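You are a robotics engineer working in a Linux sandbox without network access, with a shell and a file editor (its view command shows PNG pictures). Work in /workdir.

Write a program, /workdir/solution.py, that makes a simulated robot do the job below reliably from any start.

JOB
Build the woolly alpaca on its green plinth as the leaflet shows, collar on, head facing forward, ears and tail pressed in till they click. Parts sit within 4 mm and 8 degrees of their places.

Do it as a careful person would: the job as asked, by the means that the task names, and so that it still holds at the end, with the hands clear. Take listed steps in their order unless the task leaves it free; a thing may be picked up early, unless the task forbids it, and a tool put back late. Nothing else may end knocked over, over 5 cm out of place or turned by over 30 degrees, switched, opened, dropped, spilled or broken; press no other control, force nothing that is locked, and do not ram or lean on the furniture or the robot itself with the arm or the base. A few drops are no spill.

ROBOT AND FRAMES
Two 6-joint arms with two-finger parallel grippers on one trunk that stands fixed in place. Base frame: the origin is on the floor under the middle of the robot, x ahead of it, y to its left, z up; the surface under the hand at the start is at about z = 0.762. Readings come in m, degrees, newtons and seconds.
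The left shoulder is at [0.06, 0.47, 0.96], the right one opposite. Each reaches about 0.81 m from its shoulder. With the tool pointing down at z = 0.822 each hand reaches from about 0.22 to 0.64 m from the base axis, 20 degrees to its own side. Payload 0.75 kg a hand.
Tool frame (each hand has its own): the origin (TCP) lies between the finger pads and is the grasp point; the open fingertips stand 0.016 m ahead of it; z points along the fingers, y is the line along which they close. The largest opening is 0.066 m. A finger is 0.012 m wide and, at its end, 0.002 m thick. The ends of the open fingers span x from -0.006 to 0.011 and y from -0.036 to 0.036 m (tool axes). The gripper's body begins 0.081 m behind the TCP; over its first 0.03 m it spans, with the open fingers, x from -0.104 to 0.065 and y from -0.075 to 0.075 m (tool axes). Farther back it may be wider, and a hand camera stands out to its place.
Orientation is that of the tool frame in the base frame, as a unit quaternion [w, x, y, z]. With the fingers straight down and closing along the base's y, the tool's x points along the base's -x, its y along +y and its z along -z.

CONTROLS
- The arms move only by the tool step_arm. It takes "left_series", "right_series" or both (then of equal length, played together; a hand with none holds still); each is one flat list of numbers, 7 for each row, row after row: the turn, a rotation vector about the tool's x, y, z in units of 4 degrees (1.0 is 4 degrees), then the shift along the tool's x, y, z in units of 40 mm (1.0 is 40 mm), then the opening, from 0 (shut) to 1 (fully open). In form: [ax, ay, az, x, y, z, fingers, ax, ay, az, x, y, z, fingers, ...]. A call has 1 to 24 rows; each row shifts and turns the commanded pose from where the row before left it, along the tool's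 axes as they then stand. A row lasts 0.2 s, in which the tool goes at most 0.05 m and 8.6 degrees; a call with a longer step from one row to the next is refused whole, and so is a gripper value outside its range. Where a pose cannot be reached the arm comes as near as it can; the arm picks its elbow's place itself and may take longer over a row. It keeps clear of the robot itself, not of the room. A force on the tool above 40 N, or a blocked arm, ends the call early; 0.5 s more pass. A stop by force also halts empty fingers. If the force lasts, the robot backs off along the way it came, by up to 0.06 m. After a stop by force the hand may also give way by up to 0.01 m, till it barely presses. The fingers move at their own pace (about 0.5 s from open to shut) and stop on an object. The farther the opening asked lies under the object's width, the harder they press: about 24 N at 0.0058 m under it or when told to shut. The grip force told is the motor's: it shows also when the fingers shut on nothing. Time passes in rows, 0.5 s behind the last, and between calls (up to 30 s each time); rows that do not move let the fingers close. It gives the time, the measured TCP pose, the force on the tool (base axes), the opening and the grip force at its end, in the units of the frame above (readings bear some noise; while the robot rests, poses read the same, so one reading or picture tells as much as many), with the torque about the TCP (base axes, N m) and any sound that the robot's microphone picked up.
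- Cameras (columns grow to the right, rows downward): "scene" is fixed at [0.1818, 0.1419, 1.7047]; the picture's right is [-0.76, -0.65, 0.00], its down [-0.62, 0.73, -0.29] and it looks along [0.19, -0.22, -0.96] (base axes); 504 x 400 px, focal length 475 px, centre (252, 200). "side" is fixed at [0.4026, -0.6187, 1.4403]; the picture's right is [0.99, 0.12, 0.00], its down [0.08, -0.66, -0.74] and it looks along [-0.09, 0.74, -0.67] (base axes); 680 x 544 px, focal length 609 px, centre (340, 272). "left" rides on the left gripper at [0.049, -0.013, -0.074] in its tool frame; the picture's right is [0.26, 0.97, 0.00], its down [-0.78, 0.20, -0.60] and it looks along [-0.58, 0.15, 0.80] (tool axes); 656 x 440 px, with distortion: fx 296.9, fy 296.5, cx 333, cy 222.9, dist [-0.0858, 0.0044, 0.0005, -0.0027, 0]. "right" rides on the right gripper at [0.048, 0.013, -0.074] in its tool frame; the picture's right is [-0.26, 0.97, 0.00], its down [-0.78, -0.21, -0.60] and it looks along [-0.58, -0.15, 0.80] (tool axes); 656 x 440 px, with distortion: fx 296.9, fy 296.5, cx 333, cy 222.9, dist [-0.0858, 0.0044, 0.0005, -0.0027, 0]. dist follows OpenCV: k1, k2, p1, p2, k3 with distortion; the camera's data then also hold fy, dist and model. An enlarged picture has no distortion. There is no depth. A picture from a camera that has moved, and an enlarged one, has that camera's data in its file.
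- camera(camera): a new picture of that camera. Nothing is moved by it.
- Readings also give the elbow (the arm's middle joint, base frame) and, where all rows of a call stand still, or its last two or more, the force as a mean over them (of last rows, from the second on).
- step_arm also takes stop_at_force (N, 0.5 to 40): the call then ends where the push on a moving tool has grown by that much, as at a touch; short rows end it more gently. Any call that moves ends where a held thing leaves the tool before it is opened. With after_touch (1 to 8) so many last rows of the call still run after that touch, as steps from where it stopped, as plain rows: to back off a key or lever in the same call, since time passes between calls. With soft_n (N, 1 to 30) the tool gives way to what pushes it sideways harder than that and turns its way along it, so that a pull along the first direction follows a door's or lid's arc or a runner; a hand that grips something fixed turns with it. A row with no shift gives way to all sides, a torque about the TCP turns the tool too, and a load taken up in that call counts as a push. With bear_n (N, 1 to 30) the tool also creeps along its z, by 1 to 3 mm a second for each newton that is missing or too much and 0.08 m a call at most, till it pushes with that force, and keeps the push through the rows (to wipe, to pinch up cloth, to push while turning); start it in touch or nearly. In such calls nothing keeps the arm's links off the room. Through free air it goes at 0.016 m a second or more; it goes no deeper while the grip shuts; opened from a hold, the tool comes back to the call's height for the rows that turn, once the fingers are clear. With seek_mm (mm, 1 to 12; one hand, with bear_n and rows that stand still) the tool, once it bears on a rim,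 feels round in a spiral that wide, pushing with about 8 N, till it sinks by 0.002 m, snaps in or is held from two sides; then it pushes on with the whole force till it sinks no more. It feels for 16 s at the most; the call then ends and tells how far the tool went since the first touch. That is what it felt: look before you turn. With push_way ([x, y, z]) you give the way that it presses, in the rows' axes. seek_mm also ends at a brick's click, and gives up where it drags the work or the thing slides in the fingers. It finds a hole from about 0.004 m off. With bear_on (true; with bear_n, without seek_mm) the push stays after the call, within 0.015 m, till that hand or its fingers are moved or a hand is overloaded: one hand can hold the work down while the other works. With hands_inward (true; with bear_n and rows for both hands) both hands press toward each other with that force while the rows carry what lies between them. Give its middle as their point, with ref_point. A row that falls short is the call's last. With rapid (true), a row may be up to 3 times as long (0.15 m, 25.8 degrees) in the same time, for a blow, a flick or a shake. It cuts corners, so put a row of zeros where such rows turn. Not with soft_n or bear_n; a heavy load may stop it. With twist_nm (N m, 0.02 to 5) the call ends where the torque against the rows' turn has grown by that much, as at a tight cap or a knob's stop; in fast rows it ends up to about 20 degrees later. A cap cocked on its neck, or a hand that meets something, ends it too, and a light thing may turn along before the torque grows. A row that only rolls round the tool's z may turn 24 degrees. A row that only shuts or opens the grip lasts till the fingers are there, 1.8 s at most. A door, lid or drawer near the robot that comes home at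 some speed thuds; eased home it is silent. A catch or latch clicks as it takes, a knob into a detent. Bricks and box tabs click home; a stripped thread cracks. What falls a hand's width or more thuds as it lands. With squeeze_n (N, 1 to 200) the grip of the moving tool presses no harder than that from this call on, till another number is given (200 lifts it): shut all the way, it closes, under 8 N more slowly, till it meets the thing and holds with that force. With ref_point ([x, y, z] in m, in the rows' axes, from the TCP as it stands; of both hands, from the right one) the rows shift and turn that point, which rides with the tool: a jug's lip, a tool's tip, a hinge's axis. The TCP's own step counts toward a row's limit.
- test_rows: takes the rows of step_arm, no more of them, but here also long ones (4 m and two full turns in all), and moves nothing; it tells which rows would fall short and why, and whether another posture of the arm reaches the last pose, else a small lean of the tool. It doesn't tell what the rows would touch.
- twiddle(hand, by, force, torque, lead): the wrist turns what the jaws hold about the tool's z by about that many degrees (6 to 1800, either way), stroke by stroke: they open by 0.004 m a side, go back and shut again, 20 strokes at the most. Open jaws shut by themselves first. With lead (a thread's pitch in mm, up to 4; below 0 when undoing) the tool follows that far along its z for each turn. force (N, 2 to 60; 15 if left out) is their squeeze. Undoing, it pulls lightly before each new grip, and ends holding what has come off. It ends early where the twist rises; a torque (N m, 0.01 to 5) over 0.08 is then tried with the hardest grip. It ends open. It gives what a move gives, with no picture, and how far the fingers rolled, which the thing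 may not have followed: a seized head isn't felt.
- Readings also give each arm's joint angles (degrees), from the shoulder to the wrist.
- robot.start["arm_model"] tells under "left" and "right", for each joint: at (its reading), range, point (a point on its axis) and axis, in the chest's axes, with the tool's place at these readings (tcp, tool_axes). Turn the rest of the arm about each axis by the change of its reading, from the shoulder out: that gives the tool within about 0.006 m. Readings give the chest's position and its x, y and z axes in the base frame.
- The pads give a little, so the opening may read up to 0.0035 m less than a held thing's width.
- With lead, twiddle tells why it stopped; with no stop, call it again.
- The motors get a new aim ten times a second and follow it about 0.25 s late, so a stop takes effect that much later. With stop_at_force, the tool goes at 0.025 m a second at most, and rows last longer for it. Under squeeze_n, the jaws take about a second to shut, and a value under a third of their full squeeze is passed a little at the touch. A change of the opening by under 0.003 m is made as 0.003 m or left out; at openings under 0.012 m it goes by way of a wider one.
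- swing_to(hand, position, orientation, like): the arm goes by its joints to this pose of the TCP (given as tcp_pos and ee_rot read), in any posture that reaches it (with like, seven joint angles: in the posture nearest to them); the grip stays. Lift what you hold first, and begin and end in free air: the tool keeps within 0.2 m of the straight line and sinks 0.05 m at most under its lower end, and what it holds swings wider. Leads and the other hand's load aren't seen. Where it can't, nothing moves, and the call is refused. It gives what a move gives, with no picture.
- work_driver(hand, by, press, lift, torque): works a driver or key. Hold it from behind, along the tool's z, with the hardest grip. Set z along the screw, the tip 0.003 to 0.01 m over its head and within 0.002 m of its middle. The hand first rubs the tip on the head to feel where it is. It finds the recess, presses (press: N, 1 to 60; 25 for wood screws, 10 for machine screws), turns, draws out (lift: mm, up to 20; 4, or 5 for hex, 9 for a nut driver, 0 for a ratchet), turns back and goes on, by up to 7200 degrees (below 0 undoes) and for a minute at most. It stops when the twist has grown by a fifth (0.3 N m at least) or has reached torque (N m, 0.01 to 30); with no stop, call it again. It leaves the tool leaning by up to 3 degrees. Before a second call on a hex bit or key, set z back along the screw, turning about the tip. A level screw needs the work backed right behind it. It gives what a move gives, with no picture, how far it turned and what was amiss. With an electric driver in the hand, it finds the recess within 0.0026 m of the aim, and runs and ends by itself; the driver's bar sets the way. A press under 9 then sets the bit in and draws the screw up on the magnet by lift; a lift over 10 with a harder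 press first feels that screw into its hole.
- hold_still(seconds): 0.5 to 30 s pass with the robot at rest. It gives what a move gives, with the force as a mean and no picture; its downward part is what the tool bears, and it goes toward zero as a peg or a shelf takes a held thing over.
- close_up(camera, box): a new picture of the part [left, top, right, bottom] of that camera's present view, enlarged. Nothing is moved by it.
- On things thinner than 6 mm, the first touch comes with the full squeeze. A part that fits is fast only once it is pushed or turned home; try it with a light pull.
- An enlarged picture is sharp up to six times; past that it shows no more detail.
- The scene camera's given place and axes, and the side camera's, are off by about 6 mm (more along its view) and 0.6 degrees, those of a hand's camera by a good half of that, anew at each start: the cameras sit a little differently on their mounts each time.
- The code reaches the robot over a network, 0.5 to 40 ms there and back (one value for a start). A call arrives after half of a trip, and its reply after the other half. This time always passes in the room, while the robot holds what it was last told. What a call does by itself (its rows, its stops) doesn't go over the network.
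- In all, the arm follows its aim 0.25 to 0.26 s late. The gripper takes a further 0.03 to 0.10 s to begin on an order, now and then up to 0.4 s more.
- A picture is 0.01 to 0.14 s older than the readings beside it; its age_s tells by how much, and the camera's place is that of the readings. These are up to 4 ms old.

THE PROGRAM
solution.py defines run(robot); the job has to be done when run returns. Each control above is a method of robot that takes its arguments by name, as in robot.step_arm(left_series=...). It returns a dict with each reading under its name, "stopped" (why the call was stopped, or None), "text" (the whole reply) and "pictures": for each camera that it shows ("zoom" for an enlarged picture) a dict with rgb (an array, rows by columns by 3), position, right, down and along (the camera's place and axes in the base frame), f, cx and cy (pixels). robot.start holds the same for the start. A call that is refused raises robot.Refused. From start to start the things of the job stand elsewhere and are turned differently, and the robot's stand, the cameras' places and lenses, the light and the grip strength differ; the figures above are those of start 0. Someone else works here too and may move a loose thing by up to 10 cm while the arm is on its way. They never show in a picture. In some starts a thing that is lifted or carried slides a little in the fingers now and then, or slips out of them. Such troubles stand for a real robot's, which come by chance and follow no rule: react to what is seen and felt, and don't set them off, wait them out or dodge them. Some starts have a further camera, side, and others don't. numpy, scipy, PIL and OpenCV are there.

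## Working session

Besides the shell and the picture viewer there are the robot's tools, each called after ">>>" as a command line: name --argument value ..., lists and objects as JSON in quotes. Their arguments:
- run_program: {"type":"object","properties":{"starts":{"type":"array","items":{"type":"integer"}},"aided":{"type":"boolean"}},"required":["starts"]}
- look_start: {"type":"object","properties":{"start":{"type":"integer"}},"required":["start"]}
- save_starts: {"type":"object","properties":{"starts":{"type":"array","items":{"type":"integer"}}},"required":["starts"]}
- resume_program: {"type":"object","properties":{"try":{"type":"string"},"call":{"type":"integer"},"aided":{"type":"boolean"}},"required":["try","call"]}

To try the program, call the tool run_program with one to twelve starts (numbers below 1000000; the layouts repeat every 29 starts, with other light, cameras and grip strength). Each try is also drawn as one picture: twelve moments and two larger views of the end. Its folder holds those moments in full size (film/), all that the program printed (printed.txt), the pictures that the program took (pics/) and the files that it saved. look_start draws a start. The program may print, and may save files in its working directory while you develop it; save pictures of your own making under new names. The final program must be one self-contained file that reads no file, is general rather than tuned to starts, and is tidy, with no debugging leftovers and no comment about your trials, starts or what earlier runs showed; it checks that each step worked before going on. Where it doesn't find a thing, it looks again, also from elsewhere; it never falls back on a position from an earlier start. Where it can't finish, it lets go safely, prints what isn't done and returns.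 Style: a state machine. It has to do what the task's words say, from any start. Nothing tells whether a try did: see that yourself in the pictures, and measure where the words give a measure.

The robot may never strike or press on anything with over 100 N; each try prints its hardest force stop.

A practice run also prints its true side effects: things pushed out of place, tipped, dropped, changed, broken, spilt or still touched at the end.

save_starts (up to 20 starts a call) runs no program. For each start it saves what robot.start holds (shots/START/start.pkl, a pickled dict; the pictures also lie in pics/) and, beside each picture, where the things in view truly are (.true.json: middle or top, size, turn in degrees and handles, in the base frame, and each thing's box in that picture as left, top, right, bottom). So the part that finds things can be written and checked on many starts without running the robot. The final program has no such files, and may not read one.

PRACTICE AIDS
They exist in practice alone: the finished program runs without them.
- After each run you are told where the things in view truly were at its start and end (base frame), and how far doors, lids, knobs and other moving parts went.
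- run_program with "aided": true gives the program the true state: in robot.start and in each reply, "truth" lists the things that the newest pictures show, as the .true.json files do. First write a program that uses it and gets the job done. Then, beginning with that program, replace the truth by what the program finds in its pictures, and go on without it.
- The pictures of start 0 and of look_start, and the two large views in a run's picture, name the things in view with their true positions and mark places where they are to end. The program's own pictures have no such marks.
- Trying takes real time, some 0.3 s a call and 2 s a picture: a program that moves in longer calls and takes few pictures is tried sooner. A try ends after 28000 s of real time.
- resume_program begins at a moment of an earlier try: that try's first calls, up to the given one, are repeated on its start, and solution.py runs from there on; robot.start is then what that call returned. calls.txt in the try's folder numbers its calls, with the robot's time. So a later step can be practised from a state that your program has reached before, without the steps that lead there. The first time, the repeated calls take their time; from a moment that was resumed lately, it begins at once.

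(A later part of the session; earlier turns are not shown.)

```bash
cd /workdir && cut -c1-200 runs/012_start4/trace.txt | head -230
```

```text
[1 3s] travel left True [-12. -41. 120.   0. 100. -12.] err [-1.9 -1.5 -0.2  1.1 -0.1 -1.9] 0.0s
[2 6s] travel right True [-12. -41. 120.   0. 100. -12.] err [-1.7 -1.6 -0.1  1.2 -0.1 -1.5] 0.0s
[3 6s] REPLY {'3.50 times; it has an f, cx and cy of its own': ''} None
[4 6s] REPLY {'3.50 times; it has an f, cx and cy of its own': ''} None
[5 6s] REPLY {'3.50 times; it has an f, cx and cy of its own': ''} None
[6 6s] REPLY {'3.21 times; it has an f, cx and cy of its own': ''} None
[7 6s] REPLY {'3.30 times; it has an f, cx and cy of its own': ''} None
[8 6s] REPLY {'3.12 times; it has an f, cx and cy of its own': ''} None
[8 6s] study [3, 4, 5, 6, 7, 8]  0.13s
[9 10s] travel left True [54.  1. 98.  5. 69. -6.] err [-0.1 -0.7 -0.   0.1 -0.1 -0. ] 0.0s
[11 13s] travel left True [ 68.  18.  81. -16.  80. -37.] err [ 0.1 -0.7  0.  -0.  -0.3  0.3] 0.0s
[13 15s] travel left True [ 39.  -4. 126.  32.  38. -85.] err [-0.1 -0.8 -0.6  0.3  0.  -0.4] 0.0s
[15 18s] travel left True [ 53.  -4. 125.  17.  30.  20.] err [-0.1 -0.7 -0.1  0.2 -0.2 -0.5] 0.0s
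[16 18s] study [16]  0.04s
[17 20s] travel left True [44. 13. 91. 23. 68. 53.] err [ 0.2 -0.6 -0.3 -0.2 -0.2  0.1] 0.0s
[18 20s] study [18] leg=0.58 leg=0.63 0.02s
[19 23s] travel left True [53. 19. 85.  7. 71.  3.] err [-0.1 -0.6 -0.2  0.1  0.1 -0.1] 0.0s
[20 23s] study [20] leg=0.63 0.02s
[21 27s] travel left True [-12. -41. 120.   0. 100. -12.] err [-1.7 -1.5 -0.3  1.1 -0.2 -1.9] 0.0s
[21 27s] cal [-0.58 -0.14  0.59  1.14 -0.01 -1.29] [-4.22  0.14  1.2   0.13  0.    0.09]
[22 30s] travel right True [60. 19. 74.  5. 76. -5.] err [-0.  -0.6 -0.5 -0.2  0.2  0.1] 0.0s
[24 33s] travel right True [50. 30. 64. 23. 81. 34.] err [-0.  -0.7 -0.4  0.  -0.1 -0.4] 0.0s
[26 35s] travel right True [ 72.   5. 117. -23.  27.  69.] err [-0.  -0.9 -0.4 -0.8  0.2  1.1] 0.0s
[28 38s] travel right True [ 59.  13. 100.   3.  43. -43.] err [ 0.2 -0.7 -0.3 -0.5 -0.2  0.5] 0.0s
[29 38s] study [29] leg=0.56 leg=0.55 leg=0.59 leg=0.57 0.02s
[30 41s] travel right True [ 70.  40.  45. -15.  93. -68.] err [ 0.1 -0.5 -0.6 -0.4  0.1  0.3] 0.0s
[31 41s] study [31] leg=0.44 leg=0.43 leg=0.55 ear=0.53 0.02s
[32 43s] travel right True [ 60.  39.  51.   4.  88. -14.] err [ 0.1 -0.1 -1.  -0.2  0.4 -0.2] 0.0s
[33 43s] study [33] leg=0.54 leg=0.56 leg=0.59 ear=0.47 0.03s
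[34 48s] travel right True [-12. -41. 120.   0. 100. -12.] err [-2.4 -1.7 -0.   1.3 -0.1 -1.8] 0.0s
[34 48s] cal [ 1.07  0.17 -0.33 -2.21 -0.96  2.32] [-7.1  -0.04  3.79 -0.13 -0.03  0.08]
[34 48s] ===== leg left 0.41 tilt 30.00 open 35.70
[34 48s] post 1.26
[35 51s] travel right True [ 46.   2. 117.  15.  31. -17.] err [-0.1 -0.8 -0.5  0.2  0.4 -0.4] 0.0s
[36 56s] travel left True [  33.   32.   85.   21.   84. -136.] err [ 0.1 -0.8 -0.2 -0.1  0.1 -0. ] 0.0s
[37 56s] REPLY {'1.89 times; it has an f, cx and cy of its own': ''} None
[37 56s] study [37] *leg=0.77 [-0.02 -0.02  0.07 -0.25  0.08 -0.22] 0.03s
[40 58s] settle True 3 [ -2.35   1.03 -38.69] -> [ 0.77 -0.41 -0.67] [ 0.21  0.14 -0.17]
[41 58s] REPLY {'1.92 times; it has an f, cx and cy of its own': ''} None
[41 58s] study [41] *leg=0.82 leg=0.62 [-0.04  0.01  0.04 -0.07  0.09 -0.01] 0.03s
[44 61s] settle True 3 [  0.17  -0.98 -12.46] -> [-0.73  0.17  0.54] [0.24 0.26 0.2 ]
[45 62s] width 12.00
[46 62s] width 12.00
[47 64s] settle True 1 [0. 0. 6.] -> [-1.16  0.75 -1.58] [ 0.06  0.03 -0.14]
[47 64s] lift [ 1.15 -0.72  7.59 -0.06 -0.03  0.14] [ 0.  -0.1 -2.7]
[48 64s] settle False 1 [-1.16  0.75  4.42] -> [-3.05  2.08 -2.6 ] [ 0.56  0.85 -0.21]
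[48 64s] lift [ 2.81 -1.91 14.66 -0.56 -0.85  0.21] [ 4.6 -1.4 -2.4]
[49 65s] settle True 1 [-3.05  2.08  3.4 ] -> [ 0.05  0.7  -2.26] [ 0.16 -0.07  0.16]
[49 65s] lift [-0.03 -0.67 20.25 -0.16  0.07 -0.16] [-1.2  0.4 -2.2]
[51 66s] REPLY {'1.42 times; it has an f, cx and cy of its own': ''} None
[51 66s] study [51] *leg=0.84 leg=0.19 tail=0.50 [-1.27 -1.3  -0.38 -0.72 -0.26  0.12] 0.06s
[51 66s] width 12.00
[51 66s] replan 0.01 0.00
[52 70s] travel left True [ 53.  40.  73.   6.  37. -11.] err [-0.1 -0.6 -0.4  0.2  0.7 -0.5] 0.1s
[53 70s] REPLY {'1.21 times; it has an f, cx and cy of its own': ''} None
[54 70s] REPLY {'3.03 times; it has an f, cx and cy of its own': ''} None
[54 70s] study [53, 54] *leg=0.85 leg=0.28 ear=0.60 [-0.03  0.08 -0.42  0.29  0.38  0.17] 0.11s
[54 70s] where [ 1.23 -0.66 39.73 -0.03  0.16 -0.16]
[56 72s] settle True 2 [ -1.34   0.29 -19.73] -> [ 0.16  0.71 -1.13] [ 0.18  0.1  -0.42]
[57 72s] REPLY {'1.21 times; it has an f, cx and cy of its own': ''} None
[58 72s] REPLY {'3.58 times; it has an f, cx and cy of its own': ''} None
[58 72s] study [57, 58] *leg=0.84 [ 0.18  0.32 -0.42 -0.05  0.05  0.69] 0.02s
[58 72s] where [-0.02 -0.12 20.78 -0.21  0.08  1.22]
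[68 80s] settle False 10 [-0.01  0.12 -3.78] -> [ 1.45 -1.44  2.27] [ 0.02 -0.34  0.03]
[69 80s] sink [ 1.48 -1.97 17.04 -0.35 -0.03  0.02] F [-3.3  4.5  1.3] lag [-0.15 -0.25  0.22  0.23  0.52 -0.18]
[70 81s] sink [ 2.14 -4.02 17.26 -0.76 -0.27  0.18] F [-0.2  1.7  1. ] lag [-0.18 -0.13 -0.26  0.25  0.07 -0.08]
[71 82s] sink [-0.45 -0.6  15.25  0.06  0.05 -0.29] F [ 3.8 -5.  -2.1] lag [-0.18  1.49 -0.56  0.48  0.32 -0.49]
[72 83s] sink [-0.23  0.5  13.04  0.15 -0.26 -0.16] F [ 0.6 -1.1  0.3] lag [-0.07  0.25 -0.46  0.05  0.35 -0.32]
[73 83s] sink [-1.24  0.07 12.85  0.05  0.03 -0.07] F [-1.9  1.7  0.3] lag [ 0.16 -0.03 -0.45 -0.14  0.66 -0.18]
[74 84s] sink [-0.98  0.09 12.66 -0.01  0.2   0.1 ] F [-3.2  3.2  2.9] lag [ 0.19 -0.29 -0.46 -0.04  0.99 -0.03]
[75 85s] sink [-0.46  0.32  9.77  0.04  0.17 -0.05] F [-1.1  1.3  2. ] lag [ 0.16 -0.27 -0.44  0.24  1.07 -0.27]
[76 86s] sink [ 1.11 -1.33  6.69 -0.22 -0.27 -0.  ] F [0.6 0.7 1.9] lag [-0.02 -0.23 -0.6   0.01  0.88 -0.16]
[77 87s] sink [ 0.96 -1.43  3.52 -0.41 -0.26  0.1 ] F [-0.7  0.7  1.8] lag [ 0.   -0.28 -0.51 -0.17  0.35 -0.05]
[78 87s] sink [ 0.77 -1.08  1.92 -0.41 -0.26 -0.02] F [ 1.3 -0.9  2.6] lag [ 0.   -0.55 -0.33 -0.2  -0.04 -0.11]
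[79 88s] sink [ 0.27 -0.77 -0.45 -0.23  0.14 -0.09] F [-4.6  5.4  2.4] lag [-0.11 -0.63  0.65  0.33  0.03 -0.63]
[80 88s] REPLY {'1.43 times; it has an f, cx and cy of its own': ''} None
[81 88s] REPLY {'4.42 times; it has an f, cx and cy of its own': ''} None
[81 88s] study [80, 81] *leg=0.87 [-0.07 -0.13  0.15 -0.33 -0.02 -3.9 ] 0.05s
[81 88s] where [-0.01 -0.27 -0.4  -0.55  0.31 -4.22]
[86 92s] REPLY {'3.03 times; it has an f, cx and cy of its own': ''} None
[87 92s] REPLY {'4.42 times; it has an f, cx and cy of its own': ''} None
[87 92s] study [86, 87] *leg=0.80 [ 0.35 -0.11 -0.28 -0.38 -0.15  0.44] 0.07s
[87 92s] RESULT leg [ 0.23 -0.3  -0.28 -0.41 -0.03  0.39]
[87 92s] ===== leg right 0.40 tilt 37.50 open 35.70
[87 92s] post 1.25
[88 96s] travel left True [  25.   44.   63.   45.   82. -103.] err [ 0.1 -0.3 -0.6  0.2 -0.   0.2] 0.0s
[89 98s] travel right True [63. 49. 56. -0. 38.  2.] err [-0.  -0.3 -1.1 -0.1  0.8 -0.2] 0.0s
[90 98s] REPLY {'1.59 times; it has an f, cx and cy of its own': ''} None
[90 98s] study [90] leg=0.20 *leg=0.77 leg=0.17 ear=0.51 [ 1.42 -1.83 -0.08  0.15 -0.01  0.07] 0.13s
[94 101s] settle True 4 [ -0.16  -3.84 -43.57] -> [-0.52 -1.5  -2.8 ] [-0.33  0.27 -0.29]
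[95 101s] REPLY {'1.73 times; it has an f, cx and cy of its own': ''} None
[95 101s] study [95] leg=0.33 *leg=0.82 leg=0.16 [ 0.34  0.1  -0.04  0.09 -0.14  0.14] 0.03s
[101 106s] settle True 6 [  0.24  -1.38 -15.11] -> [-0.48 -0.02  0.89] [ 0.04  0.37 -0.2 ]
[102 107s] width 12.00
[103 107s] width 12.00
[104 108s] settle False 1 [0. 0. 6.] -> [-1.66 -3.65 -4.62] [-0.21  0.03  0.1 ]
[104 108s] lift [ 1.64  3.6  10.6   0.21 -0.03 -0.1 ] [ 0.5  1.9 -2.1]
[105 109s] settle False 1 [-1.66 -3.65  1.38] -> [-1.63 -3.53 -6.57] [-0.8   0.55  0.01]
[105 109s] lift [ 1.48  3.33 18.45  0.8  -0.55 -0.01] [ 4.4  5.6 -3.4]
[106 110s] settle False 1 [-1.63 -3.53 -0.57] -> [1.83 2.48 2.33] [ 0.52 -0.26  0.  ]
[106 110s] lift [-1.76 -2.35 15.74 -0.52  0.26 -0.  ] [ 3.5  6.5 -1.5]
[108 111s] REPLY {'1.26 times; it has an f, cx and cy of its own': ''} None
[108 111s] study [108] leg=0.64 *leg=0.89 leg=0.58 ear=0.37 [-2.1  -0.85 -0.22 -1.19  0.25  0.25] 0.05s
[108 111s] width 12.00
[108 111s] replan 0.35 0.00
[109 114s] travel right True [ 65.  48.  52. -37.  86.  98.] err [-0.1 -0.3 -1.4  0.2  0.   0.1] 0.0s
[110 114s] REPLY {'1.17 times; it has an f, cx and cy of its own': ''} None
[111 114s] REPLY {'1.99 times; it has an f, cx and cy of its own': ''} None
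[111 114s] study [110, 111] *leg=0.83 [ 0.47 -1.91  0.23 -0.25  0.06 -1.05] 0.05s
[111 114s] where [-3.26 -2.19 86.66 -1.17  0.63 -1.36]
[118 120s] settle True 7 [ -3.15  -2.36 -66.66] -> [ 0.2  -0.55 -0.02] [ 0.12 -0.02 -0.04]
[119 120s] REPLY {'1.17 times; it has an f, cx and cy of its own': ''} None
[120 120s] REPLY {'3.22 times; it has an f, cx and cy of its own': ''} None
[120 120s] study [119, 120] *leg=0.86 [-0.3  -0.14 -0.31 -0.17  0.18 -0.71] 0.03s
[120 120s] where [ 0.64 -0.23 19.87  0.34 -0.16 -0.59]
[127 126s] settle True 7 [ 0.65 -0.22 -2.87] -> [ 0.2  -0.34  0.33] [-0.06 -0.12  0.05]
[128 126s] sink [-1.16 -1.26 15.89 -0.42  0.17 -0.03] F [-2.  -2.9  0.9] lag [-0.03  0.19 -1.43  0.36  0.71 -0.41]
[129 127s] sink [-0.35  0.28 12.16 -0.2   0.18 -0.01] F [0.7 3.1 1.1] lag [-0.05  0.06 -0.88  0.18  0.21  0.04]
[130 128s] sink [-2.31 -3.59 16.14 -0.56  0.4  -0.15] F [-1.6 -2.5  1.1] lag [-0.06  0.01 -0.42  0.18  0.53 -0.19]
[131 128s] sink [-1.51 -2.59 14.42 -0.41  0.22  0.17] F [ 3.   7.5 -0.7] lag [-0.07  1.55 -0.86  0.09  0.28 -0.21]
[132 129s] sink [ 0.16  0.47 11.46 -0.1   0.16 -0.15] F [ 4.4  7.  -0.9] lag [-0.04  1.42 -0.47 -0.05  0.09  0.24]
[133 130s] sink [-1.99 -4.1  15.94 -0.82  0.31  0.12] F [-2.3 -3.8  0.2] lag [ 0.03 -0.03  0.04  0.04  0.15 -0.04]
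[134 131s] sink [-1.38 -2.71 15.73 -0.44  0.18  0.11] F [1.5 0.9 0.6] lag [-0.05  0.01 -0.52  0.06 -0.05 -0.17]
[135 131s] sink [-0.33  0.67 14.58  0.11  0.03 -0.22] F [-0.9 -4.2  0.4] lag [-0.08 -0.01 -0.72  0.06  0.31 -0.21]
[136 132s] sink [-0.06  0.08 12.26 -0.01 -0.03 -0.01] F [0.9 2.2 1.1] lag [-0.1  -0.04 -0.71  0.09  0.31 -0.25]
[137 133s] sink [ 0.18 -0.18 11.55 -0.05 -0.06  0.11] F [-0.5 -2.   1.2] lag [-0.11 -0.27 -0.66  0.18  0.35 -0.46]
[138 134s] sink [-0.19  0.02  8.96 -0.04  0.14 -0.15] F [-0.4 -0.4  0.9] lag [-0.08 -0.23 -0.67  0.08  0.38 -0.23]
[139 134s] sink [-0.11 -0.38  5.22 -0.08  0.08 -0.09] F [ 0.  -1.1  1.5] lag [-0.06 -0.2  -0.77  0.05  0.43 -0.11]
[140 135s] sink [-0.1  -0.19  1.91  0.01  0.   -0.08] F [-1.7 -0.6  1.8] lag [-0.06 -0.15 -1.    0.09  0.63 -0.17]
[141 136s] sink [-0.16 -0.33 -0.61  0.04 -0.02  0.21] F [-1.1  0.2  4.4] lag [-0.06 -0.26 -1.06  0.1   0.68 -0.48]
[142 136s] REPLY {'1.25 times; it has an f, cx and cy of its own': ''} None
[143 136s] REPLY {'3.89 times; it has an f, cx and cy of its own': ''} None
[143 136s] study [142, 143] *leg=0.84 tail=0.64 [ 0.03 -0.59  0.26 -0.52  0.08  3.4 ] 0.06s
[143 136s] where [-0.09 -0.05 -0.42  0.53 -0.07  3.76]
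[148 141s] REPLY {'3.49 times; it has an f, cx and cy of its own': ''} None
[149 141s] REPLY {'3.94 times; it has an f, cx and cy of its own': ''} None
[149 141s] study [148, 149] *leg=0.89 [-0.44 -0.56 -0.49 -0.99  0.52  0.07] 0.06s
[149 141s] RESULT leg [ 0.57  0.93 -0.49  0.98 -0.53  0.11]
[149 141s] ===== leg left 0.43 tilt 30.00 open 35.70
[149 141s] post 1.34
[150 144s] travel right True [ 62.  24. 107. -70.  19.  89.] err [ 0.2 -0.6 -0.9  1.3  0.6 -1.2] 0.0s
[151 146s] travel left True [  30.   40.   70.   20.   92. -137.] err [-0.2 -0.3 -0.5  0.4 -0.  -0.2] 0.0s
[152 146s] REPLY {'1.84 times; it has an f, cx and cy of its own': ''} None
[152 146s] study [152] *leg=0.80 leg=0.09 [ 4.07  0.3  -0.16 -0.1   0.17 -0.5 ] 0.16s
[155 149s] settle True 3 [  0.64   2.01 -37.92] -> [-0.63 -1.8   0.21] [0.21 0.2  0.18]
[156 149s] REPLY {'1.97 times; it has an f, cx and cy of its own': ''} None
[156 149s] study [156] *leg=0.84 leg=0.16 [-0.02 -0.08  0.11 -0.13  0.17 -1.02] 0.03s
[160 152s] settle True 4 [ -1.11  -2.61 -11.45] -> [ 0.59  0.13 -0.24] [ 0.05 -0.01 -0.05]
[161 153s] width 12.00
[162 153s] width 12.00
[163 154s] settle True 1 [0. 0. 6.] -> [-0.79  0.29 -0.29] [0.06 0.1  0.24]
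[163 154s] lift [ 0.76 -0.3   6.3  -0.06 -0.1  -0.24] [ 0.9 -0.2 -3.2]
[164 155s] settle True 1 [-0.79  0.29  5.71] -> [-1.87  0.64 -1.73] [0.28 0.61 0.31]
[164 155s] lift [ 1.71 -0.59 13.77 -0.28 -0.61 -0.31] [ 2.5 -2.  -2.7]
[165 156s] settle True 1 [-1.87  0.64  4.27] -> [-1.45  0.42 -0.56] [ 0.    0.18 -0.04]
[165 156s] lift [ 1.4  -0.42 18.57 -0.   -0.18  0.04] [-1.1  0.1 -2.5]
[167 157s] REPLY {'1.42 times; it has an f, cx and cy of its own': ''} None
[167 157s] study [167] *leg=0.84 leg=0.07 body=0.62 head=0.61 [-0.6  -0.76  0.14 -0.02 -0.2   0.2 ] 0.07s
[167 157s] width 12.00
[167 157s] replan 0.05 -0.26
[168 161s] travel left True [ 45.  32.  88.  13.  31. -23.] err [-0.2 -0.7 -0.5  0.5  0.4 -0.8] 0.1s
[169 161s] REPLY {'1.21 times; it has an f, cx and cy of its own': ''} None
[170 161s] REPLY {'2.03 times; it has an f, cx and cy of its own': ''} None
[170 161s] study [169, 170] *leg=0.88 leg=0.15 ear=0.57 [-0.13 -0.12 -0.28  0.11  0.27  0.31] 0.08s
[170 161s] where [ 1.7  -3.24 42.44 -0.81 -0.08  0.1 ]
[172 162s] settle True 2 [ -2.51   2.59 -22.45] -> [0.19 0.55 0.02] [0.08 0.02 0.17]
[173 162s] REPLY {'1.21 times; it has an f, cx and cy of its own': ''} None
[174 162s] REPLY {'2.50 times; it has an f, cx and cy of its own': ''} None
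[174 162s] study [173, 174] *leg=0.83 leg=0.18 [ 0.16 -0.11 -0.15  0.01  0.06  0.32] 0.04s
[174 162s] where [-0.17 -0.67 19.98 -0.1   0.12  0.22]
[184 170s] settle False 10 [-0.02  0.68 -2.98] -> [ 1.06  0.9  -2.52] [ 0.3  -0.17  0.26]
[185 171s] sink [ 1.42 -1.89 20.42 -0.57 -0.28  0.07] F [ 0.5 -1.1  0. ] lag [-0.07  0.08 -0.    0.93  0.42 -0.87]
[186 172s] sink [ 1.19 -0.2  19.81 -0.19 -0.24  0.05] F [ 0.5 -1.   0. ] lag [-0.12 -0.14  0.06  0.78 -0.14 -0.81]
[187 173s] sink [-0.1   2.03 18.61  0.39  0.   -0.08] F [-2.1  2.1  0.6] lag [-0.15 -0.4   0.1   0.3   0.4  -0.51]
[188 173s] sink [-0.28 -0.29 18.14 -0.16  0.15  0.01] F [-0.1  0.9  1.9] lag [-0.21 -0.61  0.09  0.28  0.59 -0.14]
[189 174s] sink [-0.77 -0.77 15.36 -0.18  0.22 -0.05] F [-1.4  1.1  0.4] lag [-0.23 -0.54  0.06  0.89  0.55 -0.61]
[190 175s] sink [ 1.54 -0.47 14.05 -0.05 -0.26  0.03] F [-0.5  0.4  1. ] lag [-0.26 -0.57 -0.11  0.51  0.56 -0.36]
[191 176s] sink [ 0.8  -1.85 13.79 -0.52 -0.14 -0.41] F [0.5 0.7 2.7] lag [-0.39 -0.69 -0.17  0.88  0.37 -1.19]
[192 176s] sink [ 0.65 -1.12 13.18 -0.34  0.04  0.34] F [-1.5  2.1  5.4] lag [-0.42 -0.82 -0.22  0.99  0.24 -0.93]
[193 177s] sink [ 0.66 -0.72 12.58  0.03 -0.69 -0.89] F [-1.9  1.5  7.2] lag [-0.32 -0.98 -0.3   0.64  0.26 -0.62]
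[194 178s] sink [ 0.55 -1.37 12.4  -0.41  0.1   0.29] F [-1.5  1.8  9.1] lag [-0.   -1.13 -0.38  0.27  0.18 -0.57]
[195 178s] REPLY {'1.24 times; it has an f, cx and cy of its own': ''} None
[196 178s] REPLY {'2.67 times; it has an f, cx and cy of its own': ''} None
[196 178s] study [195, 196] *leg=0.82 leg=0.17 [-0.43  0.35 -0.12  0.8   0.62  5.83] 0.13s
[196 178s] where [ 0.5  -0.5  12.12  0.55  0.47  6.05]
[201 183s] REPLY {'3.38 times; it has an f, cx and cy of its own': ''} None
[202 183s] REPLY {'3.05 times; it has an f, cx and cy of its own': ''} None
[202 183s] study [201, 202] *leg=0.85 leg=0.23 [-0.08  0.5  -0.5   0.07 -0.46 -1.87] 0.10s
[202 183s] RESULT leg [ 0.33  0.35 -0.5  -0.07 -0.46 -1.94]
[202 183s] ===== leg left 0.45 tilt 60.00 open 35.70
[202 183s] post 0.82
[203 184s] travel right True [ 65.  22. 109. -73.  19.  93.] err [ 0.1 -0.2 -0.8 -0.3  0.   0.4] 0.0s
[204 186s] travel left True [ 43.  18. 129.  -4. -28.   3.] err [ 0.2 -0.9 -0.9  0.1  0.7  0.2] 0.0s
[205 186s] REPLY {'1.09 times; it has an f, cx and cy of its own': ''} None
[205 186s] study [205] *leg=0.84 ear=0.35 [ 2.23  0.43  0.08 -0.13  0.15  0.63] 0.03s
[213 192s] settle True 8 [ -0.29   4.87 -42.7 ] -> [ 0.02  1.21 -2.92] [ 0.5   0.07 -0.18]
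[214 192s] REPLY {'1.49 times; it has an f, cx and cy of its own': ''} None
[214 192s] study [214] *leg=0.86 [ 1.42 -1.   -0.26 -0.3  -0.28  0.54] 0.02s
[218 195s] settle True 4 [  1.43  -0.08 -14.89] -> [-0.03  0.76  0.03] [0.04 0.05 0.08]
[219 196s] width 12.00
[220 197s] width 12.00
[221 198s] settle False 1 [0. 0. 6.] -> [-0.66  0.12 -4.37] [ 0.27  0.08 -0.14]
[221 198s] lift [ 0.62 -0.1  10.31 -0.27 -0.08  0.14] [ 3.1 -1.4 -4.3]
[221 198s] settle True 0 [-0.66  0.12  1.63] -> [-0.66  0.12  1.63] [ 0.27  0.08 -0.14]
[221 198s] lift [ 0.62 -0.1  10.31 -0.27 -0.08  0.14] [ 3.1 -1.4 -4.3]
[222 198s] settle False 1 [-0.66  0.12  7.63] -> [-0.75  0.38 -5.51] [ 0.43  0.2  -0.1 ]
[222 198s] lift [ 0.7  -0.32 23.41 -0.43 -0.2   0.1 ] [ 2.1 -1.9 -4.1]
[224 200s] REPLY {'1.25 times; it has an f, cx and cy of its own': ''} None
[224 200s] study [224] *leg=0.88 [ 0.14  0.62  0.17  1.11 -0.1   0.14] 0.03s
[224 200s] width 12.00
[224 200s] replan 0.15 0.00
[225 201s] travel left True [ 51.  21. 115.  15. -18. -10.] err [-0.2 -0.7 -0.1 -1.3  0.1  1.3] 0.0s
[226 201s] REPLY {'1.16 times; it has an f, cx and cy of its own': ''} None
[227 201s] REPLY {'1.50 times; it has an f, cx and cy of its own': ''} None
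[227 201s] study [226, 227] *leg=0.84 ear=0.62 [0.42 0.15 0.14 0.18 0.19 0.03] 0.06s
[227 201s] where [ 1.45  2.73 84.73  0.17 -0.65 -0.13]
[233 206s] settle True 6 [ -2.7    1.24 -64.74] -> [0.85 0.52 0.1 ] [-0.02 -0.07  0.23]
[234 206s] REPLY {'1.22 times; it has an f, cx and cy of its own': ''} None
[235 206s] REPLY {'2.48 times; it has an f, cx and cy of its own': ''} None
[235 206s] study [234, 235] *leg=0.85 ear=0.61 [-0.06 -0.12 -0.51  0.04  0.05 -0.25] 0.03s
[235 206s] where [ 0.7  -0.45 19.3  -0.1   0.04 -0.5 ]
[245 214s] settle False 10 [ 0.43  0.71 -2.3 ] -> [ 0.87  0.84 -1.43] [ 0.1  -0.33 -0.09]
[246 215s] sink [ 2.14 -0.37 16.01  0.18 -0.11 -0.59] F [-0.2  0.2  2. ] lag [ 0.05 -0.52  0.06 -0.79  0.41  0.7 ]
[247 216s] sink [-0.43  1.95 15.2   0.42  0.01  0.26] F [-0.8 -0.2  0.9] lag [ 0.04 -0.62  0.01 -0.05  0.24 -0.12]
[248 216s] sink [ 0.49  0.06 12.43  0.05 -0.01 -0.19] F [-0.3  0.3  0.7] lag [-0.   -0.52 -0.06 -0.34  0.18  0.1 ]
[249 217s] sink [ 0.32 -0.26  9.64  0.02  0.13 -0.29] F [ 0.6 -0.5  1.6] lag [-0.07 -0.49 -0.12 -0.8   0.32  0.26]
[250 218s] sink [ 0.16 -0.45  6.38 -0.33 -0.26  0.12] F [0.4 1.3 2. ] lag [-0.12 -0.64 -0.07 -1.04  0.47  0.86]
[251 219s] sink [ 0.33  0.22  3.3  -0.07 -0.05 -0.  ] F [-3.   4.1  1.7] lag [-0.15 -0.76  0.68 -1.12  0.68  0.98]
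[252 219s] sink [ 0.19  0.74  0.5  -0.08  0.07  0.07] F [-2.1  2.5  2.6] lag [-0.2  -0.92  0.5  -0.96  1.12  0.82]
[253 220s] sink [ 1.58  1.82 -0.33  0.35 -0.36  0.14] F [-2.   2.7  3.7] lag [-0.19 -0.83  0.   -0.75  0.76  0.7 ]
```

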